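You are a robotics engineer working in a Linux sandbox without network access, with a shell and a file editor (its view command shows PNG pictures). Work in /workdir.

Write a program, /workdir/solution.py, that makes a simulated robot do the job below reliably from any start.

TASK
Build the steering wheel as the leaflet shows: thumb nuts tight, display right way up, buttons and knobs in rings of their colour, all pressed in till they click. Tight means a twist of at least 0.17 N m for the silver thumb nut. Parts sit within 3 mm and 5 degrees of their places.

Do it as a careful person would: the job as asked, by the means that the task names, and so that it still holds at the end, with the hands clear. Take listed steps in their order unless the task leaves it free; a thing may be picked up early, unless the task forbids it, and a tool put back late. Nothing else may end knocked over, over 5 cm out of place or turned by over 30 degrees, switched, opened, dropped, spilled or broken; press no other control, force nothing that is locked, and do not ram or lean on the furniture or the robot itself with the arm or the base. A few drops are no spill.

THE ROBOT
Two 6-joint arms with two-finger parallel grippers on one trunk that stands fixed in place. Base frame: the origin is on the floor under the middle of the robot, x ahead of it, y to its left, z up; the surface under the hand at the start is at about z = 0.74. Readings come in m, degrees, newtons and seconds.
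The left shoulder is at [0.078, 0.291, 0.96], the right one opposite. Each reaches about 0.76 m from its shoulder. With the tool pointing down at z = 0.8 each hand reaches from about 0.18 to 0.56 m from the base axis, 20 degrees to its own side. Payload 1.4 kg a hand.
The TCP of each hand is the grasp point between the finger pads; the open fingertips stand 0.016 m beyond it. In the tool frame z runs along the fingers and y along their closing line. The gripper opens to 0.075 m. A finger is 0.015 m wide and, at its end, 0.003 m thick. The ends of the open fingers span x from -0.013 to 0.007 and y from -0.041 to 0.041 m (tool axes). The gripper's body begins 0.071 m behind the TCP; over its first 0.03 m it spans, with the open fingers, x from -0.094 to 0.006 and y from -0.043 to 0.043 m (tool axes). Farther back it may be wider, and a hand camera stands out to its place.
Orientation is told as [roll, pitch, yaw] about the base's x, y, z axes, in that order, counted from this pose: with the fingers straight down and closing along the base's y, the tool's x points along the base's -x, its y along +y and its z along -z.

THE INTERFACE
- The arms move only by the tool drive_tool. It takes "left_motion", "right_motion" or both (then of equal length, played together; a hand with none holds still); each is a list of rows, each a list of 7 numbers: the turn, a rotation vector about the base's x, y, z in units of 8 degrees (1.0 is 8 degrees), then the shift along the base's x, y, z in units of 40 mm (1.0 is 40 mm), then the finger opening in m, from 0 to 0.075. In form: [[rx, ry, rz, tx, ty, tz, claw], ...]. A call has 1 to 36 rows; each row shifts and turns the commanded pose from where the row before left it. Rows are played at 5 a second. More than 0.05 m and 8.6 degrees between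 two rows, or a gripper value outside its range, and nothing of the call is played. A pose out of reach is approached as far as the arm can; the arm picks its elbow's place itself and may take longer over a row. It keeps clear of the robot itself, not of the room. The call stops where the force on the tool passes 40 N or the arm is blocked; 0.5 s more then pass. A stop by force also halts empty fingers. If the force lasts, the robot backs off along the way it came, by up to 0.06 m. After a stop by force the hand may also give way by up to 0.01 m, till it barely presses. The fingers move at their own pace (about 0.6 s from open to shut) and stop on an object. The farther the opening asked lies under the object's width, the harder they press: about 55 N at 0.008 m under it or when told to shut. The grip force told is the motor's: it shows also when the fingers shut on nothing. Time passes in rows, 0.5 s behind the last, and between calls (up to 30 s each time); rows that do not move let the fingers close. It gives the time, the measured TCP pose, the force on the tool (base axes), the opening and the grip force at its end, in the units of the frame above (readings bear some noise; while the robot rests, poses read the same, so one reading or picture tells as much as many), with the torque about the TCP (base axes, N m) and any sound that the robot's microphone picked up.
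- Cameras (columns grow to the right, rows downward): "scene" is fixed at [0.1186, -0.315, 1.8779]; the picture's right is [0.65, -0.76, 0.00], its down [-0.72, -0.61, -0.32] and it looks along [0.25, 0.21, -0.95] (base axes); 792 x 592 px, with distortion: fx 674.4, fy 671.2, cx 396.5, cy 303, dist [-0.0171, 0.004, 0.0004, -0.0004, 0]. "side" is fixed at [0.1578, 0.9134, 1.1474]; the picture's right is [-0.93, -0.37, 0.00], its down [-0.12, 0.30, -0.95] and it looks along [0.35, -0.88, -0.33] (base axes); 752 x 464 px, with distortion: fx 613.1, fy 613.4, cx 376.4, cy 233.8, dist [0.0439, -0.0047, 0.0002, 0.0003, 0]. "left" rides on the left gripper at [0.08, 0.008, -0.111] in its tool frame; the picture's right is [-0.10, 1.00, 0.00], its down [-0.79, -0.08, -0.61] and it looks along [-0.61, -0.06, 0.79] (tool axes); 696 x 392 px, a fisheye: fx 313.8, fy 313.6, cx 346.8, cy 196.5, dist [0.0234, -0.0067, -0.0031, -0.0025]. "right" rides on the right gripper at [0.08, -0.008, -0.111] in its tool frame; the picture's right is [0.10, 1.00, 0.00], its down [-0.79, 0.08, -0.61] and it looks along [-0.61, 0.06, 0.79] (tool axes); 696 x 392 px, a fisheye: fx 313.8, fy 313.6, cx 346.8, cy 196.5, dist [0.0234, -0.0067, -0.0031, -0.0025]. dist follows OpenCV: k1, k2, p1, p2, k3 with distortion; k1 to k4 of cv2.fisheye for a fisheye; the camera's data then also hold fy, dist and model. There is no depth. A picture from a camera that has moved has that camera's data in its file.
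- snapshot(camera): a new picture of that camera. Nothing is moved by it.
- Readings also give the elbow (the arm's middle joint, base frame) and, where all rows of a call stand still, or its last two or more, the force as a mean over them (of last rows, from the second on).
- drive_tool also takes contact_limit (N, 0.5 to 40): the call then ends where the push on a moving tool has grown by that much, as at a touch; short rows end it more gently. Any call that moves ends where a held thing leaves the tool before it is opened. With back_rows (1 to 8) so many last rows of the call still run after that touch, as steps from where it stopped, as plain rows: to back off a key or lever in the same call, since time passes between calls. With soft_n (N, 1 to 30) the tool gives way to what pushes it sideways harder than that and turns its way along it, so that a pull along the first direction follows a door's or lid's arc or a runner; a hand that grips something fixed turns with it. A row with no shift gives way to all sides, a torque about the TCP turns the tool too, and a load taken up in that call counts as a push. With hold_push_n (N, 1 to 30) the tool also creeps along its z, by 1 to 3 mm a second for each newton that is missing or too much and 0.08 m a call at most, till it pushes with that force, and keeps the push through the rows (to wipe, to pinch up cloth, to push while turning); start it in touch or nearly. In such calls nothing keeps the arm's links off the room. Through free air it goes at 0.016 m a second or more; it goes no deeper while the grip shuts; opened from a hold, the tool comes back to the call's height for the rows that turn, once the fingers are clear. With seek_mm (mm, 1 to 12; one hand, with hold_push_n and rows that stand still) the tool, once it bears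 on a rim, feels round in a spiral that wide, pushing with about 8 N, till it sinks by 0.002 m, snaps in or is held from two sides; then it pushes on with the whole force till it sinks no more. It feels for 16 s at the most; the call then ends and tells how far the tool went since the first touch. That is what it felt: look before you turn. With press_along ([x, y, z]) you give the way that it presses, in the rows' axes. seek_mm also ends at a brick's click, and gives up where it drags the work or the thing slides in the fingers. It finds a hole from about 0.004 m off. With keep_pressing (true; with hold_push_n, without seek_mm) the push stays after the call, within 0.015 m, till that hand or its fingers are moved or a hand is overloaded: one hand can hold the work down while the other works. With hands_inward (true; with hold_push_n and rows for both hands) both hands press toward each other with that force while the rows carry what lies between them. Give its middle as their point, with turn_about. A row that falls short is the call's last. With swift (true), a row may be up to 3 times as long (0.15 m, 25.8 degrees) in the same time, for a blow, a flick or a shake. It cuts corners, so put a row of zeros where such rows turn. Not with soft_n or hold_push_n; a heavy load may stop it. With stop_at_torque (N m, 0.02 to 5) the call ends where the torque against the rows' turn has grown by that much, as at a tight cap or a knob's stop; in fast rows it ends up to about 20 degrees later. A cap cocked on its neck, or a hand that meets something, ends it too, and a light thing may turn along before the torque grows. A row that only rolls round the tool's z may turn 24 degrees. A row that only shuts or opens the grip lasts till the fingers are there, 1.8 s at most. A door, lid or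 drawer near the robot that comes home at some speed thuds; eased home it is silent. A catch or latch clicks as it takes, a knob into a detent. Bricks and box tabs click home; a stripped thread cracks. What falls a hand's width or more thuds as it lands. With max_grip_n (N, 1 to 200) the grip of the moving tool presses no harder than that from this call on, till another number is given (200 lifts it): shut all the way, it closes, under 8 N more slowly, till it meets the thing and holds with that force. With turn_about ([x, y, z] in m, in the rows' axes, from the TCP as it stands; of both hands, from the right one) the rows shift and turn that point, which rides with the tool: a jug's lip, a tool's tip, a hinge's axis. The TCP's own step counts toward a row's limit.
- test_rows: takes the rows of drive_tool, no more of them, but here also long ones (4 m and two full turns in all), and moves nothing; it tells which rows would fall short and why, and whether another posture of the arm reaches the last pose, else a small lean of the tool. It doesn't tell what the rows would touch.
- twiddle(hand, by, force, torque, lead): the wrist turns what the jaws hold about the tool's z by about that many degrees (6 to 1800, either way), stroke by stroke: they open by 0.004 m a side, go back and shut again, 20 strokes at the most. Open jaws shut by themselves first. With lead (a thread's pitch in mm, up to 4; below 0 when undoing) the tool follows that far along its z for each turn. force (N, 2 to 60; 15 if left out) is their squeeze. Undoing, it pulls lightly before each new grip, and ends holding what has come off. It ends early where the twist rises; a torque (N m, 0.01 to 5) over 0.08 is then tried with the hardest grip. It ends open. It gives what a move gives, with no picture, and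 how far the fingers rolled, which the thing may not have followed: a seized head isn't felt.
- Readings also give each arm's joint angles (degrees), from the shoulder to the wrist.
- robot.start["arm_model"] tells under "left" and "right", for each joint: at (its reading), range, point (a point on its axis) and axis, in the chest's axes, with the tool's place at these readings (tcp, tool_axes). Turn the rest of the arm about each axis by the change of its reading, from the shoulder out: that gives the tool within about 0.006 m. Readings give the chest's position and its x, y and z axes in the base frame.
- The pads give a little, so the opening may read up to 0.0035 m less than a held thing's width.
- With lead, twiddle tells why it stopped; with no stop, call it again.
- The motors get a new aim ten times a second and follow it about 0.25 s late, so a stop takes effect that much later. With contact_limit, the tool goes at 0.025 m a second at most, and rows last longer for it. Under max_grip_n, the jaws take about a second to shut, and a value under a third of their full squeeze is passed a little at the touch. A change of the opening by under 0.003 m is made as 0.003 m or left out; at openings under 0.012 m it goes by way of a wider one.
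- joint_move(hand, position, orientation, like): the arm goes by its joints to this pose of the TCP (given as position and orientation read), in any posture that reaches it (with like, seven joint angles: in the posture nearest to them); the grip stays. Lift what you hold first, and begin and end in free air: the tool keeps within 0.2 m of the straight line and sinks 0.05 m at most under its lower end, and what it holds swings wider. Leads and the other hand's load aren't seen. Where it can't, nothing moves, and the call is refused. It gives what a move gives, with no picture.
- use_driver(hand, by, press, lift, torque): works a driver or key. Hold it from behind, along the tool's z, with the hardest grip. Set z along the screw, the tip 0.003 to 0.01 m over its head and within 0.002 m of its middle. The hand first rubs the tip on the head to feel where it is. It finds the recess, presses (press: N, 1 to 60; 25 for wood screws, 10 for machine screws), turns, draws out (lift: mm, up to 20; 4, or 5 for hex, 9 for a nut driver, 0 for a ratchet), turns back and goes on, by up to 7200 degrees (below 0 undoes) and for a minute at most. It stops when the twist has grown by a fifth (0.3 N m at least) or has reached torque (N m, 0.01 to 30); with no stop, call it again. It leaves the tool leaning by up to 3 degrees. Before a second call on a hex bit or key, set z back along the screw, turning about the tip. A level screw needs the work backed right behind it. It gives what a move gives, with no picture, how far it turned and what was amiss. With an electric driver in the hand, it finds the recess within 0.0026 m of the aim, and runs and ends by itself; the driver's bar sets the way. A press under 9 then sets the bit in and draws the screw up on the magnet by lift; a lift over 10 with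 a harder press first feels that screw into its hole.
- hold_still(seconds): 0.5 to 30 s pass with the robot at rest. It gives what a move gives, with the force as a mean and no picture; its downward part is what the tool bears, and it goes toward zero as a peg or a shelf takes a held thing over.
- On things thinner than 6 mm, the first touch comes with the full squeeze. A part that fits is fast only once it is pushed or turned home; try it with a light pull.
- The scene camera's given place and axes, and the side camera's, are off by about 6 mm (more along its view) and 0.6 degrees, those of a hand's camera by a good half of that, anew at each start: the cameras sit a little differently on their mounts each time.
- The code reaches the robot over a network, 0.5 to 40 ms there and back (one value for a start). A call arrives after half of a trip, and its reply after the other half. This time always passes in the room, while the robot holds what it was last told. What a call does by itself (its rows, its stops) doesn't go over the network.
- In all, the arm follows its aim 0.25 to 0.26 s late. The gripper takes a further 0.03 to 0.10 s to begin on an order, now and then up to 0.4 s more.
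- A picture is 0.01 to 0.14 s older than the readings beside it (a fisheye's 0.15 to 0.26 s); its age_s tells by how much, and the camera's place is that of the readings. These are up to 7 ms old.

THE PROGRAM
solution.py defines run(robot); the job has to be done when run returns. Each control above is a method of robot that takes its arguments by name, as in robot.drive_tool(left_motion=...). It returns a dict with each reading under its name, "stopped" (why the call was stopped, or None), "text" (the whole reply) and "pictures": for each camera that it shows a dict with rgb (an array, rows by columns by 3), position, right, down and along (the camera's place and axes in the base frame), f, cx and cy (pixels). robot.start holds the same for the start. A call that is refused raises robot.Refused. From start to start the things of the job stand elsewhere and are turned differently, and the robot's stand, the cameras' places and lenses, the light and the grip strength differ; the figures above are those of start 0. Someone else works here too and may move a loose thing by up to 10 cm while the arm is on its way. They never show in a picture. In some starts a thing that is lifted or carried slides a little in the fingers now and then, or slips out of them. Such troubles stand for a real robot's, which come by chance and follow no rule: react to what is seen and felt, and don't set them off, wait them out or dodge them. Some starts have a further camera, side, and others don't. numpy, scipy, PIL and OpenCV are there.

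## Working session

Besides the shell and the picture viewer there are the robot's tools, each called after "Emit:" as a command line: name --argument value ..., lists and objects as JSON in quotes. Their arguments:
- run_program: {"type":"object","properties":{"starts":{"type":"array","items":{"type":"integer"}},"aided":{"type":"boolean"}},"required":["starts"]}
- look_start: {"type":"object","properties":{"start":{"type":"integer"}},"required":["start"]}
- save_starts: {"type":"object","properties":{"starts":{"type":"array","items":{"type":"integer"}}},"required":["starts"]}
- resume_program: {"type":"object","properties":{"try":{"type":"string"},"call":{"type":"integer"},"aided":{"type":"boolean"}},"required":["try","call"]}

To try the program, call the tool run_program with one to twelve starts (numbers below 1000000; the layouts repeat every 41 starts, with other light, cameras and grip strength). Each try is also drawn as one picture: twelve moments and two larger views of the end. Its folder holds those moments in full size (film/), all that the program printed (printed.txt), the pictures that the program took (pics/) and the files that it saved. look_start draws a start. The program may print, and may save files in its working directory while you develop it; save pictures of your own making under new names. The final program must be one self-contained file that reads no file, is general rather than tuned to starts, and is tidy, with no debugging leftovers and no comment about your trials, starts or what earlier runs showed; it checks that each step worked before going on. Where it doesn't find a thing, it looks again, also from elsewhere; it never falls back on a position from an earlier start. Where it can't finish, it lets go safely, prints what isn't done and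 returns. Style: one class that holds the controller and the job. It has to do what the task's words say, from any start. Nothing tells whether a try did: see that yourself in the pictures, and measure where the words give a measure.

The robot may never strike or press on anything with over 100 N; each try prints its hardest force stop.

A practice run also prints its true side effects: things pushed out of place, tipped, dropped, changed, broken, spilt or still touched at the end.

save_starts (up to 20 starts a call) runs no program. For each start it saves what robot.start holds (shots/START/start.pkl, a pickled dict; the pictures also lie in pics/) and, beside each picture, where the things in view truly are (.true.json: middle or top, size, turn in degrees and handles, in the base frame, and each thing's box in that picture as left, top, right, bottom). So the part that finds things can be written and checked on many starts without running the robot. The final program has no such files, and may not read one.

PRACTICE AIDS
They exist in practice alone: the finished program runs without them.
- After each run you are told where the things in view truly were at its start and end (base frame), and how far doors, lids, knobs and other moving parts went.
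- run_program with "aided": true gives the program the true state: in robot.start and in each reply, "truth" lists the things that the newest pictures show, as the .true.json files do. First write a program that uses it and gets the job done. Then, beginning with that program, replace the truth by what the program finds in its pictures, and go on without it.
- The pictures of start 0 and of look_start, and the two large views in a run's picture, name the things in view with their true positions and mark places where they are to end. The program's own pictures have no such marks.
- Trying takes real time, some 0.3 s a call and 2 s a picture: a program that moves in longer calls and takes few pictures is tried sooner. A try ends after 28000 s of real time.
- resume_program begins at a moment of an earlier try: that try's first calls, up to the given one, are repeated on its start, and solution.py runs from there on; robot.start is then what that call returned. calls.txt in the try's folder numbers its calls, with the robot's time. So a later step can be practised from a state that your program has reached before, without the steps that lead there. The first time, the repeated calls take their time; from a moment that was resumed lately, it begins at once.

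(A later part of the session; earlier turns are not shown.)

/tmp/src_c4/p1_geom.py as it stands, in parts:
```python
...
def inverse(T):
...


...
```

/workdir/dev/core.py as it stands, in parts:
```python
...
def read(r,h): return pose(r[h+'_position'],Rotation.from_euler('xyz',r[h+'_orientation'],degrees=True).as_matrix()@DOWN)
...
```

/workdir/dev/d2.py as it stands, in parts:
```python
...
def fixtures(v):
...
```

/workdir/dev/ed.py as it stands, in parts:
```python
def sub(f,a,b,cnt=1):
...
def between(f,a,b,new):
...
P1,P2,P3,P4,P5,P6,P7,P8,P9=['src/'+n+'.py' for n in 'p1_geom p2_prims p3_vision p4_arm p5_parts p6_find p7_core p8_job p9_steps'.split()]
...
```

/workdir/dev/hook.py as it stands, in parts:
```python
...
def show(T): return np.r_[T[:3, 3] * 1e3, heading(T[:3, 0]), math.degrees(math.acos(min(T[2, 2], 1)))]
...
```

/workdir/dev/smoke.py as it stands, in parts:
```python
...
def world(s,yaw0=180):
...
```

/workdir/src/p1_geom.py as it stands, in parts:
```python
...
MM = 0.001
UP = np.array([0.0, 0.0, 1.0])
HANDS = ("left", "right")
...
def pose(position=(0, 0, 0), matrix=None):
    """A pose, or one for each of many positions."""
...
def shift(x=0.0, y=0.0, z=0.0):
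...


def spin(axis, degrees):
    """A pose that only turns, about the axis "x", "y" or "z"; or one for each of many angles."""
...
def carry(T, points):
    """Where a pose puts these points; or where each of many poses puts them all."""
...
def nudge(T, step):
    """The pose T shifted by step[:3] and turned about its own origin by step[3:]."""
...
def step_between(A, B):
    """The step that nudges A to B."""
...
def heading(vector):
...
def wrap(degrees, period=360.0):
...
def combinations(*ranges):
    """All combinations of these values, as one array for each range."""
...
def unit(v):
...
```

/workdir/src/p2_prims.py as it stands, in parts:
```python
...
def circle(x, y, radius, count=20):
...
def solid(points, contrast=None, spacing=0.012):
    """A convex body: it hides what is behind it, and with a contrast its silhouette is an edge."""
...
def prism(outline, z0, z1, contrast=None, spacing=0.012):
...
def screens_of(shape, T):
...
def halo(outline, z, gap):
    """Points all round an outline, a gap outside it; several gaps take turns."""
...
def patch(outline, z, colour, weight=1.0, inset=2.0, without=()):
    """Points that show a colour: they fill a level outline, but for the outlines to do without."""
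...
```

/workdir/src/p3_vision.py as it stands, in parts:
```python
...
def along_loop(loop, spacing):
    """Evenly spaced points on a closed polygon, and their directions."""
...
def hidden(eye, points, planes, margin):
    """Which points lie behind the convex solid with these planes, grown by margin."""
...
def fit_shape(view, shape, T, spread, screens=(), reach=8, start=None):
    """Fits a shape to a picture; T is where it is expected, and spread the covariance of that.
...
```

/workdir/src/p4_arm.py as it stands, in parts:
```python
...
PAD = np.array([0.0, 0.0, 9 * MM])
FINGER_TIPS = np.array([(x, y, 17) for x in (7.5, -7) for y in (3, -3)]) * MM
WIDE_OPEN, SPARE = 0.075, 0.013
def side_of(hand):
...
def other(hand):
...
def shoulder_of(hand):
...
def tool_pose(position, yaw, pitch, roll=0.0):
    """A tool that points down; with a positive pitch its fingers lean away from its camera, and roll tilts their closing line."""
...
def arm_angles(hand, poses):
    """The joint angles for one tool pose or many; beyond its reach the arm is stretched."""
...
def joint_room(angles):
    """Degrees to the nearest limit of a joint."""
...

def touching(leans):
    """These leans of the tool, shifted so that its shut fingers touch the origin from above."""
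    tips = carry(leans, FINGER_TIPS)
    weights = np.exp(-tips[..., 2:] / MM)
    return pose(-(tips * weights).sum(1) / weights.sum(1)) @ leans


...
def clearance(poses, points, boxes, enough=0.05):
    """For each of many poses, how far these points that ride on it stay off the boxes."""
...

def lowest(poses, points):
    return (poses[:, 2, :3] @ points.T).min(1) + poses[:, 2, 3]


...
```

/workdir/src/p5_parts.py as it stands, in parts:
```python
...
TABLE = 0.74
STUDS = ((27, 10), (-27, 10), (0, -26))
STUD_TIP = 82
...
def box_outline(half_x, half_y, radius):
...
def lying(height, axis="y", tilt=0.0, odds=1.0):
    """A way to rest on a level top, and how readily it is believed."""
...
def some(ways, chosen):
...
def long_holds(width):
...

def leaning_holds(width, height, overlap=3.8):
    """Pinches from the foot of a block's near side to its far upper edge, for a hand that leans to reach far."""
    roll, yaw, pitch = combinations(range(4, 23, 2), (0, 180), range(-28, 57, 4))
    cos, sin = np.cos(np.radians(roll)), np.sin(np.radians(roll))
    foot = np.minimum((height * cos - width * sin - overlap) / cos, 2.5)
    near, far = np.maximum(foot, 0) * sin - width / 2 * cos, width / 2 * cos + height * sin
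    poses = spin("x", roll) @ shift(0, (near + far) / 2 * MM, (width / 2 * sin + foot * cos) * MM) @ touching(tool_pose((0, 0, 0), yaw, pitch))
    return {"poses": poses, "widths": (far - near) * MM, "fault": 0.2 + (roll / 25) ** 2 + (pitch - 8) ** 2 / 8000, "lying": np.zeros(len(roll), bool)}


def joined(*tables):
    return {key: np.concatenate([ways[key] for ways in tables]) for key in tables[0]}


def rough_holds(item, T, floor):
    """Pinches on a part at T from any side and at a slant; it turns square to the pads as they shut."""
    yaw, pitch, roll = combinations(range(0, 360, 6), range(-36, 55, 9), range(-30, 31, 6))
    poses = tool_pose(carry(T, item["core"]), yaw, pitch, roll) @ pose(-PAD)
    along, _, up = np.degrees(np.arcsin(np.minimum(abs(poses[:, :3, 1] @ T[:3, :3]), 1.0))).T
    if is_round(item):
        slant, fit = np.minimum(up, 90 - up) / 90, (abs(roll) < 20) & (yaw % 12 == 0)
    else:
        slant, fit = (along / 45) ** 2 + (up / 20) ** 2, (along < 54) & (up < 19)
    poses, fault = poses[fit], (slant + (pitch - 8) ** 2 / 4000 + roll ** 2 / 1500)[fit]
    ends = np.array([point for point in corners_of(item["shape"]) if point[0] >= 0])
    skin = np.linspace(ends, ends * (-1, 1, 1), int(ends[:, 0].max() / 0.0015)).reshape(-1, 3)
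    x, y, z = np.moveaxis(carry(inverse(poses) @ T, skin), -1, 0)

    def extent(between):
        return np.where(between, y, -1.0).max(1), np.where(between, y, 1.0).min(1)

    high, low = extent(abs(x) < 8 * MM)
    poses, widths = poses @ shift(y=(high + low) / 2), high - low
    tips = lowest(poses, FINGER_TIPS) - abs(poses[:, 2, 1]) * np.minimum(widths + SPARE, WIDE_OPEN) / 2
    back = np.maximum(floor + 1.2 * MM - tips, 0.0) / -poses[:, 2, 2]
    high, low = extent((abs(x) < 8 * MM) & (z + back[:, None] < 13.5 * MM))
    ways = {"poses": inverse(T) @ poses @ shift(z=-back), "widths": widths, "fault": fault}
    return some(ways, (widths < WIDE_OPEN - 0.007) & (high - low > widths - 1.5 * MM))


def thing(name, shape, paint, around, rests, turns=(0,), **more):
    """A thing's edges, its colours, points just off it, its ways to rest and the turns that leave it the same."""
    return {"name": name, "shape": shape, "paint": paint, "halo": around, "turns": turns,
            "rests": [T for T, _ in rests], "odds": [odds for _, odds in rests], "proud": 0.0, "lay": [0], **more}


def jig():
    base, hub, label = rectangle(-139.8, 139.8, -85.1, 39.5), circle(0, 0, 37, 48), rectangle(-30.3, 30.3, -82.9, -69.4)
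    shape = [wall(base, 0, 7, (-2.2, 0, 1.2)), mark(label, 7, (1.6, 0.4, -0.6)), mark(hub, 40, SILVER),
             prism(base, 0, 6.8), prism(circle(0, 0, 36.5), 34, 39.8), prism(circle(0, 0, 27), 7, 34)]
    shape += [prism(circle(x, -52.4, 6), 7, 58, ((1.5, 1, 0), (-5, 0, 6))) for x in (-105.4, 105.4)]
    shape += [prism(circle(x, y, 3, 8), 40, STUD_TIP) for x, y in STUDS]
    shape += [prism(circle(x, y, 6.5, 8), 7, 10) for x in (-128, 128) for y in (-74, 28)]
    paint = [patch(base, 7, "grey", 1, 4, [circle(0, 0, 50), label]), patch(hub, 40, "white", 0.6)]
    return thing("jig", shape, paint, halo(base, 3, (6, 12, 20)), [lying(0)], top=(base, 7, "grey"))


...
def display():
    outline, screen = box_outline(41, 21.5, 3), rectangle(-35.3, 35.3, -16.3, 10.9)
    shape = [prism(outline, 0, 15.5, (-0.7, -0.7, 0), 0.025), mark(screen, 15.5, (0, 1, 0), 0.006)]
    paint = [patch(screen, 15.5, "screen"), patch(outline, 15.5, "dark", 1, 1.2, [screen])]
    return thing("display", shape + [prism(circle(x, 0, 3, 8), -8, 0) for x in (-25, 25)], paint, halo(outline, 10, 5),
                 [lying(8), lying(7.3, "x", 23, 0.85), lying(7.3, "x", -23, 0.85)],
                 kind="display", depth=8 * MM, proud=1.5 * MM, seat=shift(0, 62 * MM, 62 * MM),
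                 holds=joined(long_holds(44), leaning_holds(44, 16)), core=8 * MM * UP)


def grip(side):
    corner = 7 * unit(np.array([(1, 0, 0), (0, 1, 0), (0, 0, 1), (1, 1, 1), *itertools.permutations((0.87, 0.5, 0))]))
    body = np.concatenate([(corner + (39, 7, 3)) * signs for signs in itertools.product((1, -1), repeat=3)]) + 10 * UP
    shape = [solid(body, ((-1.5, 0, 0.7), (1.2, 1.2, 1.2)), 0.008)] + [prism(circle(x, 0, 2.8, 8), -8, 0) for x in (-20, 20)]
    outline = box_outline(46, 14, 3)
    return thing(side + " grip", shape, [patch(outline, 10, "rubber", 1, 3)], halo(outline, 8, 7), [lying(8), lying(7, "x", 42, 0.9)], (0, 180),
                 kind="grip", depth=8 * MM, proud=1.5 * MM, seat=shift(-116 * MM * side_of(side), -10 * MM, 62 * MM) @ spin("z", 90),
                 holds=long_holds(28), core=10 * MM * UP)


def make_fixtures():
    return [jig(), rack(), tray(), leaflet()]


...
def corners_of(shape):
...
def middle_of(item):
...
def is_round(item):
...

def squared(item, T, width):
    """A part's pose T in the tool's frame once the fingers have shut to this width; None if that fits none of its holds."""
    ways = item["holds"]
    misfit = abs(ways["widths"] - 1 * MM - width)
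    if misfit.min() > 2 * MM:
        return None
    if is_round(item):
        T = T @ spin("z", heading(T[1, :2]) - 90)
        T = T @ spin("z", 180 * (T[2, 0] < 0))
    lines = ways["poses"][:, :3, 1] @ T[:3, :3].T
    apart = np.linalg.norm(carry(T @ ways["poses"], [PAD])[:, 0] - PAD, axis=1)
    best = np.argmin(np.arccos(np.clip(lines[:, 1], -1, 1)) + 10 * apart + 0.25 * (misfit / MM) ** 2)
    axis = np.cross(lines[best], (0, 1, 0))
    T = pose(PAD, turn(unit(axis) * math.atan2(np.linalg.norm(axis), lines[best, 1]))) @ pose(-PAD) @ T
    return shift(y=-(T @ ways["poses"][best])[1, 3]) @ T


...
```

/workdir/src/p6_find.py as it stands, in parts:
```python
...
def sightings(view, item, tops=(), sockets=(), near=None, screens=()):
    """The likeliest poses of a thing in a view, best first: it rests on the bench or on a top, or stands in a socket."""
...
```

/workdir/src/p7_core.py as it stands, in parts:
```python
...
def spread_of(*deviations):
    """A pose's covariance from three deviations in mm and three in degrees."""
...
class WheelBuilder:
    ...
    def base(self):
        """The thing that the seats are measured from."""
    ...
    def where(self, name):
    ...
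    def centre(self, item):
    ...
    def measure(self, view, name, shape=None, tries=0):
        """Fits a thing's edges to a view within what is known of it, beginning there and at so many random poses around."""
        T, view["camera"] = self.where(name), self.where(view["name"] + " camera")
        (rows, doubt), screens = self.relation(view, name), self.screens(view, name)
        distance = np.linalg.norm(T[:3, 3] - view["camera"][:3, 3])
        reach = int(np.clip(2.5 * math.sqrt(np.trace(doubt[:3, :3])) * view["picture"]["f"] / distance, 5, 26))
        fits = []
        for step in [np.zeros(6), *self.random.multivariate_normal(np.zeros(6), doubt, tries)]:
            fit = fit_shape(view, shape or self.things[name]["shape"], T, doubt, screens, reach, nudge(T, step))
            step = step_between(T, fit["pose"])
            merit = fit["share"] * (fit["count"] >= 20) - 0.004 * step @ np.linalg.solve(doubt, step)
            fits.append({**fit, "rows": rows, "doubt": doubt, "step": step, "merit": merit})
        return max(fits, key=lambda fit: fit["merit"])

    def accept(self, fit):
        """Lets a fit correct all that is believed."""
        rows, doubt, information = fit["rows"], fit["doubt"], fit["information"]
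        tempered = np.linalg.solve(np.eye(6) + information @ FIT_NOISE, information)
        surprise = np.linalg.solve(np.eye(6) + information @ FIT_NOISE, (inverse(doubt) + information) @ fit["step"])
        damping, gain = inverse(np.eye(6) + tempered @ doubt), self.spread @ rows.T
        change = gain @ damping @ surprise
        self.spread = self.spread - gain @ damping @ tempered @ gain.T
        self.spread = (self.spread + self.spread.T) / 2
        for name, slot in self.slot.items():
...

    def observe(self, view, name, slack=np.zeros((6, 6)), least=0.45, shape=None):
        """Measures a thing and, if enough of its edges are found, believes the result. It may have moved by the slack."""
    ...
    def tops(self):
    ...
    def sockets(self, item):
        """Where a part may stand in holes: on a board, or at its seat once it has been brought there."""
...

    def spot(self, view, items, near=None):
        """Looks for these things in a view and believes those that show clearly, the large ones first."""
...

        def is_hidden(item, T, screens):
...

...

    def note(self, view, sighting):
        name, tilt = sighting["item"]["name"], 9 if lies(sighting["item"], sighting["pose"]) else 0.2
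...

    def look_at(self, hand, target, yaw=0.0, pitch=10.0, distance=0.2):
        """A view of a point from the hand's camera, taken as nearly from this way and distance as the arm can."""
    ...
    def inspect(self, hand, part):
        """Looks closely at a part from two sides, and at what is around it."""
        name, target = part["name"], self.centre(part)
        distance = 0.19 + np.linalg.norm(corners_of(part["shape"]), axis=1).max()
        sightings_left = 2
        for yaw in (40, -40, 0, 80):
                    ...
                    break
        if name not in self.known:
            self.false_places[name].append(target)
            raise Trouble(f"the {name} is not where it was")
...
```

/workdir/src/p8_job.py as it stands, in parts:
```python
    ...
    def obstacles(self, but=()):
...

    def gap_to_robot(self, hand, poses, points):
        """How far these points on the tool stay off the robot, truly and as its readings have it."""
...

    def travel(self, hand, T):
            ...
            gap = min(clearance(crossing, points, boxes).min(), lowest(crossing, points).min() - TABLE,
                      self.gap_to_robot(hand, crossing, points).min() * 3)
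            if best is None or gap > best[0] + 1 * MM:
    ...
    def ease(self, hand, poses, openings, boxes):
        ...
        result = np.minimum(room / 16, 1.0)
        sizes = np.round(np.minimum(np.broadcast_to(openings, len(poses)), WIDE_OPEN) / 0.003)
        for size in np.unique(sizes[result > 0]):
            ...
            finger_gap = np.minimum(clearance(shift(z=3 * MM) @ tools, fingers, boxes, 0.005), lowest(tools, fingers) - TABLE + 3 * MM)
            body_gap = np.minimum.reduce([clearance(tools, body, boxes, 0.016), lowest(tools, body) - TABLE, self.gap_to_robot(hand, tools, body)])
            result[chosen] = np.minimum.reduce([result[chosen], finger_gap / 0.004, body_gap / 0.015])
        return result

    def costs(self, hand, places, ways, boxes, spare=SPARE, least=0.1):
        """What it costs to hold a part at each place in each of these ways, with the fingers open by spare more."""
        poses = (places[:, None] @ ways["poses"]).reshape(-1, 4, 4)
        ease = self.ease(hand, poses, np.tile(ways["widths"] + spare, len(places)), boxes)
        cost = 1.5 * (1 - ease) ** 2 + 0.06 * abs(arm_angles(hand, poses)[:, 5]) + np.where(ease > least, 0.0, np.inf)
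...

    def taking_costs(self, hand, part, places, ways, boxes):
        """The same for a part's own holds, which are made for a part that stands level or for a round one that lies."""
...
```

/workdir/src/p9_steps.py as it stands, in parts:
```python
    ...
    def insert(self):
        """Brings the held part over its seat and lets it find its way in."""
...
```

View /workdir/v/a.png

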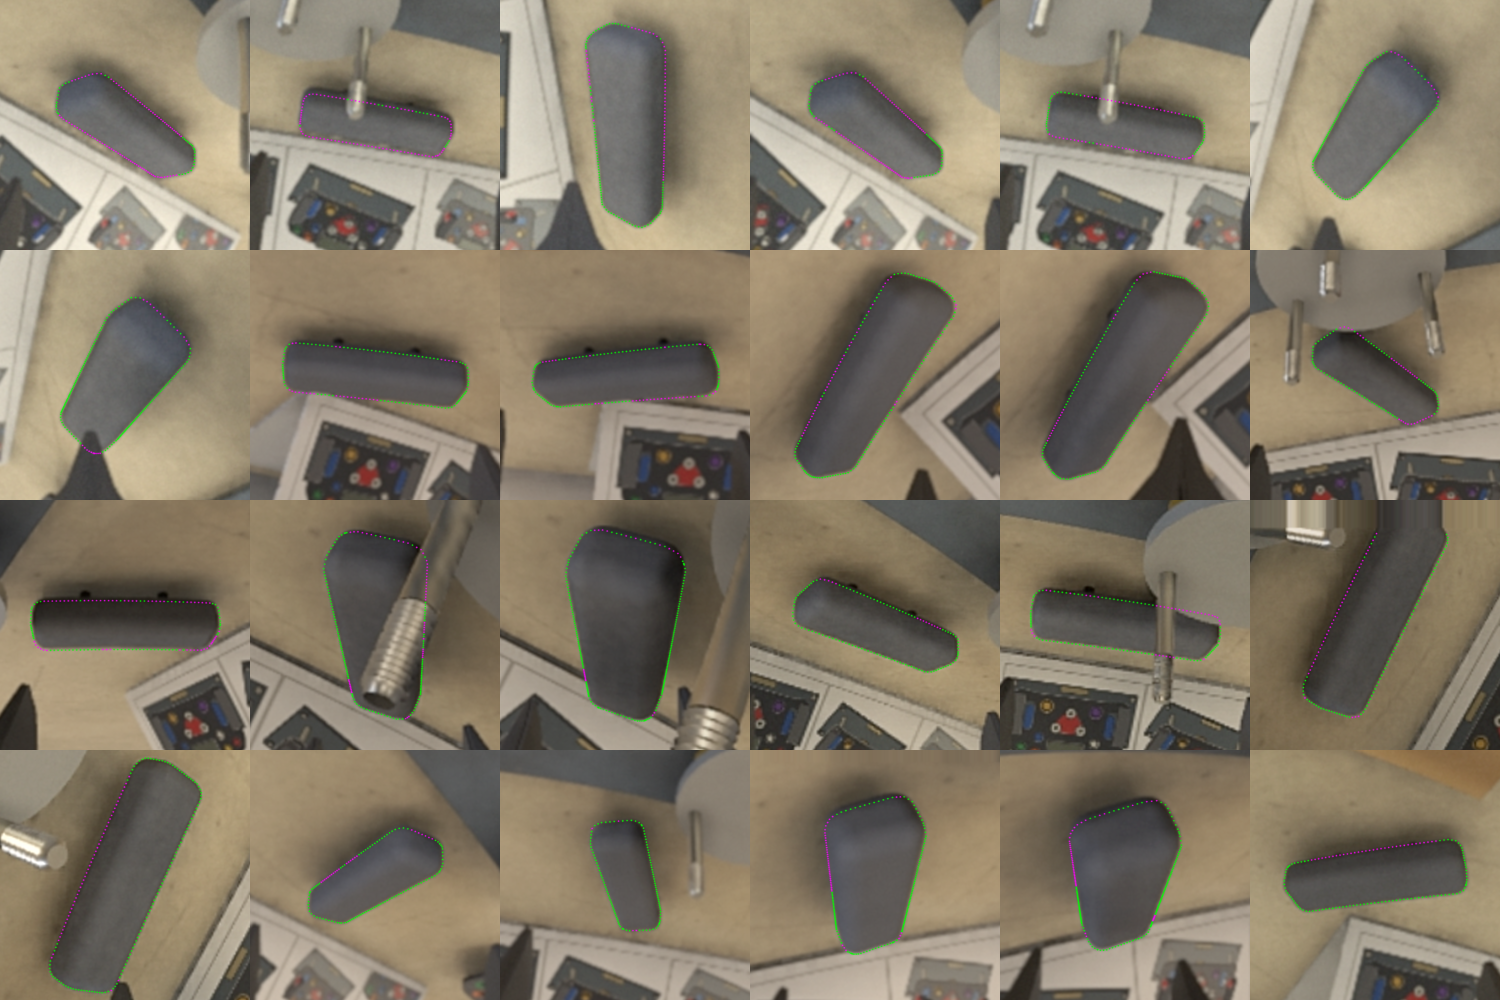

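```bash
cd /workdir && cat > dev/p7.py <<'E'
import sys; sys.path.insert(0,'/workdir/dev'); A=sys.argv[1:]; sys.argv=sys.argv[:1]
exec(open('/workdir/dev/smoke.py').read().split("if __name__")[0])
_log=open('/dev/null','w')
for s in (2,26,35,38,39,40):
    b=world(s); T=b.where('display'); o=(T[:3,3]-shoulder_of('right'))[:2]; print(s,show(T).round(),'tray',show(b.where('tray')).round(),'R%.0f'%(np.linalg.norm(o)*1e3),'signed',round(wrap(heading(T[:3,0])-heading(o))))
b=world(40); p=b.things['display']; b.known={'tray'}
for a in range(-130,-55,10):
    row=[]
    for R in range(560,681,20):
        T=pose(shoulder_of('right')*(1,1,0)+(R*MM,0,.752))@spin('z',a); b.value['tray']=T@shift(-.06,-.032,-.012); ob=b.obstacles()
        W=rough_holds(p,T,.752)
        row.append('%.1f/%.1f'%(b.taking_costs('right',p,T[None],p['holds'],ob).min(),(b.costs('right',T[None],W,ob)[0]+W['fault']).min(initial=np.inf)))
    print(a,' '.join(row),len(W['fault']))
E
python dev/p7.py
```

```text
2 [ 640. -386.  752. -108.    0.] tray [ 636. -308.  740. -109.    0.] R586 signed -100
26 [ 697. -316.  752.  -82.    0.] tray [ 659. -257.  740.  -81.    0.] R637 signed -81
35 [ 703. -364.  752.  -63.    0.] tray [ 650. -337.  740.  -64.    0.] R646 signed -57
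38 [ 682. -509.  752.  -93.    0.] tray [ 653. -440.  740.  -94.    0.] R656 signed -74
39 [ 698. -360.  752.  -73.    0.] tray [ 652. -317.  740.  -73.    0.] R641 signed -68
40 [ 704. -425.  752.  -89.    0.] tray [ 666. -358.  740.  -90.    0.] R656 signed -78
-130 0.2/0.1 0.2/0.2 0.3/0.4 0.4/0.4 0.5/1.0 0.7/inf 1.4/inf 226
-120 0.2/0.2 0.3/0.3 0.4/0.6 0.6/inf 0.7/inf 2.0/inf inf/inf 202
-110 0.4/0.3 0.5/0.5 0.6/inf 1.2/inf inf/inf inf/inf inf/inf 226
-100 0.4/0.7 0.6/inf 1.5/inf inf/inf inf/inf inf/inf inf/inf 226
-90 0.5/inf 1.1/inf inf/inf inf/inf inf/inf inf/inf inf/inf 202
-80 0.4/0.7 0.6/inf 1.5/inf inf/inf inf/inf inf/inf inf/inf 226
-70 0.4/0.3 0.5/0.5 0.6/inf 1.2/inf inf/inf inf/inf inf/inf 226
-60 0.2/0.2 0.3/0.3 0.4/0.6 0.6/inf 0.7/inf inf/inf inf/inf 202
```

```bash
cd /workdir && cat runs/020_start{9,13}/printed.txt; dev/L 020 13 0 400 170 | awk '/==== display/{p=1} p' | grep -v "see . \(jig\|tray\|rack\)\| d [lr] n[0-9]* t[0-9]* F" | head -42
```

```text
Trying again: the left grip does not show under the fingers.
left grip 3 steps STUCK
trouble (20, 4, 48) the fingers did not shut on the display
infeasible (20, 0, 48) [ 433.5 -517.7  747.5  164.7   23. ]
clamp plate 3 steps free
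Trying again: the left grip is not where it was.
left grip 1 steps STUCK
infeasible (20, 0, 48) [ 521.9 -635.4  747.3  -64.7   23. ]
Trying again: the display does not show under the fingers.
infeasible (10, 0, 40) [ 517.5 -638.8  747.4  115.3   23. ]
[64] ==== display aside t124
[64] plan -> right cost 1.89 tool [697 -443 769 14 44 -4] rel pitch 44 w44.8 relay
[66] spot r display 0.70 p0.74 e0.90 r0 [727 -451 748 -165 0] | true [700 -452 752] y-165 t0 bel-true [27.3 0.6 0.] y-165 t0
[68] see r display ok 0.97 n179 [-0.6 -2.2 -0.1 -0.1 0. -0.2] sd [1.3 1.7 1.1 0.3 0.3 0.4] | true [700 -452 752] y-165 t0 bel-true [26.7 -0.2 0.2] y-165 t0
[68] plan -> right cost 2.38 tool [719 -452 771 15 48 -10] rel pitch 49 w45.7 relay
[70] see r display ok 0.96 n263 [0.9 2.8 1.1 -0.3 -0.1 0.5] sd [3.1 4.6 5.2 0.4 0.7 0.6] | true [700 -452 752] y-165 t0 bel-true [26.3 -0. 0.2] y-165 t0
[71] d r n7 t136 {'contact_limit': 15} F [-2.8 1. 0.8] tz -0.05 w58.9 g0 
[72] see r display ok 0.85/0.85 n281 [-0.8 -0.3 -0. -0. 0.1 -0.2] sd [1.7 2.2 2.7 0.3 0.4 0.3] | true [700 -452 752] y-165 t0 bel-true [25.9 -0. 0.3] y-165 t0
[73] d r n5 t138 {'contact_limit': 15} F [0.2 -0.5 0.5] tz -0.05 w58.9 g0 
[74] d r n6 t140 {'contact_limit': 8} F [-2.4 0.7 1.2] tz -0.03 w58.9 g0 
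[77] see r display ok 0.72/0.78 n293 [-0.2 1.8 0.4 2.6 0.4 -0.1] sd [1.5 1.1 1.5 1.7 2.9 1.6] | true [698 -451 776] y-165 t0 bel-true [27.3 1.1 3.2] y-165 t0
[77] plan_load -> sqTrue w44.1 place [508 -630 748 120 0] tool [506 -623 771 -60 48 -11]
[77] lay_down 
[79] see r display ok WIDE 0.72/0.81 n74 [-6.1 4.5 -12.5 17.4 11.4 -3.3] sd [2.3 3.5 3.9 7.6 5.2 3.] | true [485 -623 785] y121 t1 bel-true [18.9 0.4 -11.] y118 t21
[80] d r n26 t153 {'contact_limit': 15} F [0.7 0. -0.1] tz 0.01 w44.1 g57 
[81] d r n10 t155 {'contact_limit': 3} F [-0.4 0.7 4.8] tz -0.06 w44.1 g57 row 5: TOUCH 
[81] release 
[83] plan -> right cost 1.56 tool [506 -627 769 -60 20 0] rel pitch 20 w44.0 relay
[85] spot r display 0.41 p0.50 e0.65 r2 [520 -633 747 -65 23] | true [494 -635 752] y115 t22 bel-true [27.7 2.3 -1.] y-65 t23
[87] see r display ok 0.82/0.82 n178 [2.1 -2.6 -1.1 0.2 -0.2 -0.2] sd [4.7 4.7 4.2 0.5 0.6 0.8] | true [494 -635 752] y115 t22 bel-true [29.3 0.2 -1.] y-65 t23
[87] plan -> right cost 2.50 tool [524 -623 768 -66 36 -18] rel pitch 36 w44.4 ROUGH 1 5
[87] ==== display aside t165
[87] plan -> right cost 2.50 tool [524 -623 768 -66 36 -18] rel pitch 36 w44.4 ROUGH 1 5
[89] spot r display 0.44 p0.52 e0.70 r2 [523 -635 747 -64 23] | true [494 -635 752] y115 t22 bel-true [30.4 0.2 -1.] y-64 t23
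[91] see r display ok 0.89 n182 [-0.7 -0.5 -0.2 0.1 0.3 -0.7] sd [4.3 4.3 4.1 0.5 0.6 0.8] | true [494 -635 752] y115 t22 bel-true [31.2 -0.1 -1.] y-65 t23
[91] plan -> right cost 2.50 tool [526 -623 768 -66 36 -18] rel pitch 36 w44.5 ROUGH 1 5
[93] see r display NO 0.08/0.09 n247 [-2.1 -4.7 5.9 -0.4 0.6 0.1] sd [3.5 3.4 3.8 0.4 0.7 0.5] | true [494 -635 752] y115 t22 bel-true [31.2 -0.1 -1.] y-65 t23
[93] TROUBLE in approach the display does not show under the fingers
[93] recover 
[94] plan -> right cost 2.90 tool [526 -623 768 -66 36 -18] rel pitch 36 w44.5 ROUGH 1 5
[98] spot r display 0.67 p0.69 e0.95 r1 [519 -639 747 115 23] | true [494 -635 752] y115 t22 bel-true [26.1 -3.6 -1.] y115 t23
[100] see r display ok 0.92 n184 [-1.5 1. 2.1 0.1 0. 0.4] sd [3.5 3.7 3.7 0.5 0.6 0.5] | true [494 -635 752] y115 t22 bel-true [24.9 -3.2 -1.] y115 t23
[100] plan -> right cost 2.90 tool [520 -626 768 -66 36 -18] rel pitch 36 w44.4 ROUGH -1 5
```

```bash
cd /workdir && F='see . \(jig\|tray\|rack\)\| d [lr] n[0-9]* t[0-9]* F'; dev/L 020 9 0 400 150 | grep -v "$F" | grep -v "^\[3\] *spot" | sed 's/sd \[[^]]*\]//' | awk '/TEST/{c++} c>=1' | head -14; grep "grip" runs/020_start9/log.txt | head -12 | cut -c1-120; echo; dev/L 020 35 15 30 150 | grep -v "see . \(jig\|tray\|rack\)"| sed 's/sd \[[^]]*\]//'
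```

```text
[100] ==== TEST (20, 4, 48)
[102] see r display ok 0.83/0.83 n259 [-0.1 -3.1 1. -0.7 -0.1 0.2]  | true [431 -522 752] y160 t0 bel-true [-6.4 0.2 -0.] 
[103] d r n7 t198 {'contact_limit': 15} F [0. 0.3 0.7] tz 0.0 w59.8 g0 
[104] see r display ok 0.73/0.74 n279 [-2.1 1.8 1.1 -0.4 0.2 0.1]  | true [431 -522 752] y160 t0 bel-true [-5.7 0.9 0.1] y
[105] d r n5 t200 {'contact_limit': 15} F [0.5 -0.5 1.2] tz 0.01 w59.8 g0 
[106] d r n6 t201 {'contact_limit': 8} F [-1.2 0.8 1.2] tz 0.03 w59.8 g0 
[108] TROUBLE in pick the fingers did not shut on the display
[108] recover 
[109] plan -> right cost 1.16 tool [424 -521 768 -19 8 0] rel pitch 8 w44.0 relay
[111] spot r display 0.57 p0.58 e0.96 r1 [435 -517 747 165 23] | true [443 -518 752] y165 t22 bel-true [-8. 2.8 -1.] y165 t23
[113] see r display ok 0.93 n180 [-2. -0.7 0.9 0.1 0.4 0.]  | true [443 -518 752] y165 t22 bel-true [-9.1 1.8 -0.8] y165 t
[113] plan -> right cost 2.29 tool [434 -510 768 -18 9 -18] rel pitch 10 w44.7 ROUGH -3 5
[3]    spot s left grip 0.72 p0.82 e0.77 r0 [ 784 -472  748   82    0] 
[3]    spot s right grip 0.68 p0.79 e0.74 r0 [ 285 -234  748  -94    0] 
[19] ==== left grip aside t40
[34]    spot r left grip 0.77 p0.85 e0.81 r1 [ 799 -488  747  -97   42] 
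[36]    see r left grip NO 0.22/0.31 n130 [ 1.9  2.1  4.2  0.  -0.5 -0.4] sd [4.  5.4 5.6 0.5 0.7 1.4] 
[36]    spot r left grip 0.57 p0.78 e0.46 r1 [ 797 -490  747  -98   42] 
[38]    see r left grip ok 0.76/0.76 n146 [-0.9 13.6 -1.3  0.5  0.1  1.8] sd [4.3 6.6 6.6 0.5 0.7 1.8] 
[40]    see r left grip ok WIDE 0.02/0.56 n164 [-0.4  3.6 -3.   0.4  0.2  0.9] sd [2.2 3.3 3.9 0.4 0.5 0.7] 
[44] ==== left grip aside t90
[46]    spot r left grip 0.76 p0.83 e0.82 r1 [ 754 -481  747 -105   42] 
[48]    see r left grip ok 0.91 n129 [ 4.4  3.1  3.5  0.  -0.5  0.1] sd [4.2 5.6 5.7 0.5 0.7 1. ] 
[50]    see r left grip ok 0.83/0.83 n129 [ 2.8  0.3  3.9  0.1 -0.4 -0.7] sd [3.5 5.6 5.8 0.5 0.7 0.9] 

[15] see r right fingers ok 0.65/0.65 n318 [0. -0. 0. -0. -0. -0.]  
[16] d r n16 t34 F [0.1 0.6 1.] tz -0.02 w75.0 g0 
[17] spot r left grip 0.58 p0.71 e0.63 r1 [684 -32 747 21 42] 
[18] d r n11 t38 F [2.3 0.7 0.6] tz 0.02 w75.0 g0 
[19] see r left grip ok WIDE 0.34/0.51 n110 [-1.9 -5.1 2.1 -0.2 -0.1 0.1]  
[19] plan -> right cost 4.35 tool [673 -52 767 18 45 24] rel pitch 50 w30.2 ROUGH 3 -18
[20] d r n9 t40 F [1.7 0.9 -0.6] tz 0.0 w43.0 g0 
[21] see r left grip ok 0.52/0.53 n179 [2.8 0.7 5.5 0.1 -0.8 0.4]  
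[22] d r n7 t42 {'contact_limit': 15} F [-3.6 -1.3 1.] tz -0.02 w43.0 g0 
[23] see r left grip ok 0.58/0.58 n187 [-1.9 1.8 -0.8 -0.1 0.2 0.2]  
[24] d r n6 t44 {'contact_limit': 15} F [2.8 -2.9 11.] tz 0.58 w43.0 g0 
[25] d r n7 t46 {'contact_limit': 8} F [0. -1.6 3.3] tz 0.12 w43.0 g0 row 4: TOUCH 
[25] TROUBLE in pick the fingers met something beside the left grip
[25] recover 
[26] d r n6 t48 F [2.9 0.4 -0.4] tz 0.0 w43.0 g0 
[26] ==== left grip aside t48
[26] plan -> right cost 4.74 tool [673 -52 767 18 45 24] rel pitch 50 w30.6 ROUGH 3 -18
[27] d r n10 t50 F [2.7 1.9 -1.1] tz 0.01 w75.0 g0 
[28] spot r left grip 0.60 p0.72 e0.67 r1 [682 -34 747 21 42] 
[29] d r n12 t54 F [2.8 1.4 -1.1] tz 0.03 w75.0 g0 
[30] see r left grip ok 0.54/0.55 n109 [-1.3 -3.4 1.3 -0.2 -0. 0.3]  
[30] plan -> right cost 4.75 tool [672 -52 767 18 45 24] rel pitch 50 w30.2 ROUGH 3 -18
```

```bash
cd /workdir && rm -rf src_old7 && cp -r src src_old7 && cat dev/ed.py && cat > /tmp/e1.py <<'E'
import sys; sys.path.insert(0,'dev'); from ed import *
# ---- general pinches
between(P5,'def rough_holds','def thing(','''def skin_of(item):
    """Points all over a small part; a long one is taken without its pins."""
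    if is_round(item):
        corners = corners_of(item["shape"])
        return np.linspace(corners, corners * (1, 1, 0) + item["core"], 4).reshape(-1, 3)
    corners = item["shape"][0]["points"]
    section = corners[ConvexHull(corners[:, 1:]).vertices] * (0, 1, 1)
    section = np.concatenate([section, along_loop(section, 3 * MM)[0]])
    return np.linspace(*(section + (sign * (corners[:, 0].max() - 3 * MM), 0, 0) for sign in (1, -1)), 45).reshape(-1, 3)


def rough_holds(item, T, floor):
    """Pinches on a part at T from any side and at a slant, as deep as the floor lets them go."""
    long, skin = not is_round(item), skin_of(item)
    yaw, pitch, roll, outward = combinations(range(0, 360, 6 if long else 12), (-32, -16, 0, 16, 30, 38, 44, 49), range(-40, 41, 4), range(1 + long))
    poses = inverse(T) @ tool_pose(carry(T, item["core"]), yaw, pitch, roll) @ pose(-PAD)
    along, _, up = np.degrees(np.arcsin(np.minimum(abs(poses[:, :3, 1]), 1.0))).T
    poses[:, 0, 3] -= outward * np.sign(poses[:, 0, 2]) * np.maximum(skin[:, 0].max() - (10 + 0.5 * along) * MM, 0.0)
    slant = (along / 45) ** 2 + (up / item["slant"]) ** 2 if long else np.minimum(up, 90 - up) / 90
    fault = slant + (pitch - 8) ** 2 / 4000 + roll ** 2 / 1500 + 0.2 * outward
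    fit = np.maximum(*(joint_room(arm_angles(hand, T @ poses @ shift(z=-0.02))) for hand in HANDS)) > -4
    if long:
        fit &= (along < (27 if floor > TABLE else 54)) & (up < item["slant"])
    best = np.flatnonzero(fit)[np.argsort(fault[fit])[:3000]]
    poses, fault, leans = poses[best], fault[best], T @ poses[best]
    x, y, z = np.moveaxis(carry(inverse(poses), skin).astype(np.float32), -1, 0)
    lifts = unit(leans[:, 2, :3] * (1, 0, 1))
    across = (unit(poses[:, :3, 1] * (not long, 1, 1)) @ skin.T).astype(np.float32)

    def reaches(values, rise):
        """The extremes of these values among the points that the fingers cover when they have risen by so much."""
        u, w = x - (rise * lifts[:, 0])[:, None], 17 * MM - z + (rise * lifts[:, 2])[:, None]
        covered = (w > 0) & (u < 7.5 * MM) & (u > -7 * MM - 0.62 * w)
        return np.array([np.where(covered, sign * values, -1.0).max(1) for sign in (1, -1)])

    rise = 0.0
    for _ in range(2):
        sides = reaches(y, rise - 1 * MM)
        widths, middles = sides.sum(0), (sides[0] - sides[1]) / 2
        tips = lowest(leans @ shift(y=middles), FINGER_TIPS) - abs(leans[:, 2, 1]) * opening_for(leans, widths) / 2
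        rise = np.maximum(floor - 0.5 * MM - tips, 0.0) / np.linalg.norm(leans[:, 2, :3:2], axis=1)
    missed = [(np.array([across.max(1), -across.min(1)]) - reaches(across, rise + margin * MM)).max(0) / MM for margin in (3.5, 6.5)]
    ways = {"poses": poses @ pose(rise[:, None] * lifts) @ shift(y=middles), "widths": widths, "fault": fault + 0.15 * np.minimum(missed[1], 4)}
    return some(ways, (widths < WIDE_OPEN - 0.007) & (missed[0] < 1.5))


''')
between(P5,'def leaning_holds','def joined','''def leaning_holds(width, height, overlap=4.5):
    """Pinches from the foot of a block's near side to its far upper edge, for a hand that leans to reach far."""
    roll, yaw, pitch, skew = combinations(range(4, 23, 2), (0, 180), range(24, 57, 4), (0, 4, 8))
    cos, sin = np.cos(np.radians(roll)), np.sin(np.radians(roll))
    foot = np.minimum((height * cos - width * sin - overlap) / cos, 2.5)
    near, far = np.maximum(foot, 0) * sin - width / 2 * cos, width / 2 * cos + height * sin
    poses = spin("x", roll) @ shift(0, (near + far) / 2 * MM, (width / 2 * sin + foot * cos) * MM) @ touching(tool_pose((0, 0, 0), yaw, pitch))
    return {"poses": spin("z", skew * np.sign(poses[:, 0, 2])) @ poses, "widths": (far - near + skew / 8) * MM,
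            "fault": 0.2 + (roll / 25) ** 2 + (pitch - 8) ** 2 / 8000 + skew / 100, "lying": np.zeros(len(roll), bool)}


''')
sub(P5,'core=8 * MM * UP)','core=8 * MM * UP, slant=23)')
between(P5,'def grip(side)','def make_fixtures','''def grip(side):
    corner = 5.7 * unit(np.array([(1, 0, 0), (0, 1, 0), (0, 0, 1), (1, 1, 1), *itertools.permutations((0.87, 0.5, 0))]))
    body = np.concatenate([(corner + (40.7, 8.3, 3.5)) * signs for signs in itertools.product((1, -1), repeat=3)]) + 9.2 * UP
    shape = [solid(body, ((-3.2, 0, 2.5), (1.2, 1.2, 1.2)), 0.008)] + [prism(circle(x, 0, 2.8, 8), -8, 0) for x in (-20, 20)]
    outline = box_outline(46, 14, 3)
    return thing(side + " grip", shape, [patch(outline, 9.2, "rubber", 1, 3)], halo(outline, 8, 7),
                 [lying(8), lying(7.6, "x", 42, 0.9), lying(14, "x", 90, 0.85), lying(18.4, "x", 180, 0.7)], (0, 180),
                 kind="grip", depth=8 * MM, proud=1.5 * MM, seat=shift(-116 * MM * side_of(side), -10 * MM, 62 * MM) @ spin("z", 90),
                 holds=long_holds(28), core=9.2 * MM * UP, slant=70, lay=[0, 2])


''')
sub(P5,'def squared(','''def alike(item, A, B):
    """Whether two poses of a thing are much the same."""
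    agreement = (A[:3, :3] * (B @ spin("z", item["turns"]))[:, :3, :3]).sum(2)
    return (np.linalg.norm(carry(A, middle_of(item)) - carry(B, middle_of(item))) < 0.018
            and ((agreement[:, 0] > 0.8) & (agreement[:, 2] > 0.975)).any())


def squared(''')
sub(P4,'def touching(','''def opening_for(poses, widths, spare=SPARE):
    """How far to open for these holds; less at a slant, where the lower finger needs the room."""
    return np.minimum(widths + spare * (1 - 0.8 * abs(poses[..., 2, 1])), WIDE_OPEN)


def touching(''')
sub(P4,'def lowest(','''def gap_to_spikes(poses, spikes):
    """For each of many tool poses, how far the gripper's body and its camera stay off these points."""
    points = carry(inverse(poses), spikes)[:, :, None] / MM
    low, high = np.array([[(-94, -45, -200), (12, 45, -62)], [(12, -22, -137), (103, 22, -104)], [(-50, -35, -62), (7, 35, -35)]]).swapaxes(0, 1)
    return np.maximum(low - points, points - high).max(3).min((1, 2)) * MM


def lowest(''')
sub(P5,'''    return thing("jig", shape, paint, halo(base, 3, (6, 12, 20)), [lying(0)], top=(base, 7, "grey"))''','''    spikes = np.array([(x, y, STUD_TIP) for x, y in STUDS] + [(x, -52.4, 58) for x in (-105.4, 105.4)]) * MM
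    return thing("jig", shape, paint, halo(base, 3, (6, 12, 20)), [lying(0)], top=(base, 7, "grey"), spikes=spikes)''')
sub(P8,'''    def gap_to_robot(''','''    def spikes(self):
        return carry(self.where("jig"), self.things["jig"]["spikes"]) if "jig" in self.known else np.zeros((1, 3))

    def gap_to_robot(''')
sub(P8,'''                      self.gap_to_robot(hand, crossing, points).min() * 3)''','''                      gap_to_spikes(crossing, self.spikes()).min(), self.gap_to_robot(hand, crossing, points).min() * 3)''')
sub(P8,'''            body_gap = np.minimum.reduce([clearance(tools, body, boxes, 0.016), lowest(tools, body) - TABLE, self.gap_to_robot(hand, tools, body)])''',
'''            body_gap = np.minimum.reduce([clearance(tools, body, boxes, 0.016), lowest(tools, body) - TABLE,
                                          gap_to_spikes(tools, self.spikes()) - 4 * MM, self.gap_to_robot(hand, tools, body)])''')
sub(P8,'np.tile(ways["widths"] + spare, len(places))','opening_for(poses, np.tile(ways["widths"], len(places)), spare)')
sub(P8,'np.round(np.minimum(np.broadcast_to(openings, len(poses)), WIDE_OPEN) / 0.003)','np.round(np.broadcast_to(openings, len(poses)) / 0.003)')
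# ---- fits that lose their edges do not count
between(P7,'        fits = []\n','    def accept(','''        starts = [nudge(T, step) for step in [np.zeros(6), *self.random.multivariate_normal(np.zeros(6), doubt, tries)]]
        fits = [fit_shape(view, shape or self.things[name]["shape"], T, doubt, screens, reach, start) for start in starts]
        most = max(fit["count"] for fit in fits)
        for fit in fits:
            step, whole = step_between(T, fit["pose"]), min(fit["count"] / (0.85 * most), 1.0) if fit["count"] >= 20 else 0.0
            fit.update(rows=rows, doubt=doubt, step=step, merit=fit["share"] * whole - 0.004 * step @ np.linalg.solve(doubt, step))
        return max(fits, key=lambda fit: fit["merit"])

''')
between(P7,'    def spot(','    def note(','''    def is_hidden(self, view, item, T, screens):
        point = carry(T, middle_of(item))[None]
        return any(hidden(view["camera"][:3, 3], point, planes, 0.0)[0] or (planes @ np.r_[point[0], 1]).max() < 1.5 * MM for planes in screens)

    def candidates(self, view, item, near=None):
        """The poses that a thing may have in a view, each with a score for its colours and its edges."""
        view["camera"] = self.where(view["name"] + " camera")
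        screens, found = self.screens(view, item["name"]), []
        blind = screens_of(self.things["leaflet"]["shape"], self.where("leaflet")) if "leaflet" in self.known else ()
        for option in sightings(view, item, self.tops() if "seat" in item else (), self.sockets(item), near, blind):
            rivals = sum(other["rest"] == option["rest"] for other in found)
            if (len(found) < 10 or rivals < 3) and not self.is_hidden(view, item, option["pose"], screens):
                reach = 10 if near else 6
                fit = fit_shape(view, item["shape"], option["pose"], spread_of(3, 3, 0.1, 0.1, 0.1, 4), screens, reach)
                found.append({**option, **fit, "item": item, "score": option["paint"] * (0.5 + 0.5 * min(fit["share"], 1.0))})
        return found

    def spot(self, view, items):
        """Looks for these things in a view and believes those that show clearly, the large ones first."""
        before = {item["name"]: self.where(item["name"])[:3, 3] for item in items if item["name"] in self.value}

        def rank(option):
            stayed = np.linalg.norm(option["pose"][:3, 3] - before.get(option["item"]["name"], 0.0)) < 0.025
            return -option["score"] * (1.3 if stayed else 1.0)

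        for _, group in itertools.groupby(items, lambda item: (item.get("kind") is None, item.get("kind") == "plate")):
            for best in sorted((option for item in group for option in self.candidates(view, item)), key=rank):
                item, T = best["item"], best["pose"]
                if (best["score"] > 0.4 and item["name"] not in self.known and not self.is_hidden(view, item, T, self.screens(view))
                        and all(np.linalg.norm(T[:3, 3] - false) > 0.025 for false in self.false_places[item["name"]])):
                    self.note(view, best)

''')
between(P7,'        sightings_left = 2','        if name not in self.known:\n            self.false','''        polls = [[{"pose": self.where(name), "score": 0.15}]]
        self.known.discard(name)

        def votes(option):
            return [max((other["score"] for other in poll if alike(part, other["pose"], option["pose"])), default=0.0) for poll in polls]

        for yaw in (40, -40, 0, 80):
            view = self.look_at(hand, target, yaw, 10, distance)
            for item in self.fixtures[1:3] + [self.things[self.base()]]:
                if item["name"] in self.known and np.linalg.norm(self.centre(item) - target) < 0.2:
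                    self.observe(view, item["name"], least=0.6)
            polls.append(self.candidates(view, part, (target, 0.13)))
            best = max(polls[-1], key=lambda option: sum(votes(option)) + option["score"] / 10, default={"score": 0.0})
            if best["score"] > 0.4:
                if not (name in self.known and alike(part, best["pose"], self.where(name)) and self.observe(view, name)):
                    self.note(view, best)
                target = self.centre(part)
                if sum(vote > 0.4 for vote in votes(best)) > 1:
                    break
''')
sub(P7,'''"""Looks closely at a part from two sides, and at what is around it."""''','''"""Looks closely at a part until two views agree on it, and at what is around it."""''')
E
python /tmp/e1.py && sed -i 's/b.spot=lambda v,items,near=None:\[i\[.name.\] for i in items\]; /b.inspect=lambda h,p:b.look_at(h,b.centre(p)); /' dev/smoke.py && time python dev/p6.py && python dev/p7.py | tail -8
```

```text
def sub(f,a,b,cnt=1):
    f='/workdir/'+f; s=open(f).read(); assert a in s,(f,a[:60]); open(f,'w').write(s.replace(a,b,cnt))
def between(f,a,b,new):
    f='/workdir/'+f; s=open(f).read(); i=s.index(a); j=s.index(b,i+1) if b else len(s); open(f,'w').write(s[:i]+new+s[j:])
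P1,P2,P3,P4,P5,P6,P7,P8,P9=['src/'+n+'.py' for n in 'p1_geom p2_prims p3_vision p4_arm p5_parts p6_find p7_core p8_job p9_steps'.split()]
HOOK='dev/hook.py'
0 
1 orange button R145 a4 t90 inf/0.8
2 left grip R662 a28 t0 inf/0.5; right grip R697 a70 t0 inf/1.6
3 red button R283 a65 t73 inf/0.4; left grip R498 a8 t0 inf/1.6
4 red button R367 a14 t73 inf/0.9; right grip R651 a53 t0 inf/0.5
5 white button R287 a80 t90 inf/2.3; blue button R355 a48 t90 inf/0.4
6 yellow button R280 a88 t90 inf/0.9; red button R346 a35 t73 inf/0.5; right grip R587 a25 t0 inf/0.3
7 left grip R626 a60 t0 inf/0.4; right grip R582 a79 t0 inf/0.7
8 white button R202 a50 t90 inf/0.4; orange button R147 a90 t90 inf/0.6
9 display R697 a30 t0 1.3/1.2; left grip R746 a86 t0 inf/inf; right grip R851 a29 t0 inf/inf
10 left grip R615 a79 t0 inf/0.5; right grip R679 a51 t0 inf/0.9
11 blue button R388 a68 t90 inf/0.4; gold knob R711 a86 t0 inf/2.3; left grip R681 a66 t0 inf/1.6
12 right grip R493 a13 t0 inf/1.6
13 clamp plate R731 a74 t0 inf/inf; left grip R721 a41 t0 inf/1.5
14 white button R363 a50 t90 inf/0.1; display R652 a49 t0 inf/0.6
15 left grip R639 a82 t0 inf/0.9
16 yellow button R393 a87 t90 inf/0.1; left grip R696 a49 t0 inf/2.6; right grip R699 a78 t0 inf/1.8
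17 
18 right grip R614 a73 t0 inf/0.4
19 left grip R653 a67 t0 inf/1.1
20 
21 orange button R141 a89 t90 inf/0.7; left grip R606 a80 t0 inf/0.4
22 
23 display R587 a78 t0 inf/0.5
24 blue button R271 a25 t90 inf/inf; red button R227 a28 t73 inf/0.4; green button R341 a47 t90 inf/inf; right grip UNKNOWN
25 
26 display* R637 a81 t0 inf/inf; left grip R691 a20 t0 inf/0.6
27 display R684 a65 t0 inf/1.6
28 
29 display R650 a67 t0 0.9/1.0; right grip UNKNOWN
30 display R656 a35 t0 0.6/0.6
31 left grip R616 a85 t0 inf/0.6
32 left grip R693 a89 t0 inf/1.9
33 
34 
35 display* R646 a57 t0 0.7/0.9; left grip R676 a1 t0 inf/0.9
36 
37 yellow button R336 a43 t90 inf/0.5; orange button R144 a5 t90 inf/0.7; green button R355 a43 t90 inf/2.2
38 spacer R638 a20 t0 inf/inf; red button R363 a81 t73 inf/0.5; display* R656 a74 t0 inf/1.5; left grip R726 a40 t0 inf/1.4
39 spacer R678 a23 t0 inf/inf; display* R641 a68 t0 1.4/1.4
40 display* R656 a78 t0 inf/inf; left grip R658 a55 t0 inf/0.7; right grip R697 a35 t0 inf/1.8
-130 0.2/0.4 0.2/0.4 0.3/0.5 0.4/0.6 0.5/0.7 0.6/0.9 0.8/1.1 37
-120 0.2/0.4 0.3/0.5 0.4/0.6 0.5/0.7 0.6/0.8 0.8/1.1 2.1/1.5 9
-110 0.4/0.4 0.5/0.5 0.5/0.7 0.7/0.9 0.9/1.1 inf/1.6 inf/inf 0
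-100 0.4/0.6 0.6/0.7 0.7/0.9 1.5/1.1 inf/1.4 inf/inf inf/inf 0
-90 0.5/0.6 0.7/0.9 inf/1.2 inf/inf inf/inf inf/inf inf/inf 0
-80 0.4/0.6 0.6/0.7 0.7/0.9 1.5/1.1 inf/1.5 inf/inf inf/inf 0
-70 0.4/0.4 0.5/0.5 0.5/0.7 0.7/0.9 1.3/1.2 inf/1.6 inf/inf 0
-60 0.2/0.4 0.3/0.5 0.4/0.6 0.5/0.7 0.7/0.9 1.0/1.2 inf/1.6 9
real	0m34.708s
user	0m36.441s
sys	0m3.541s
```

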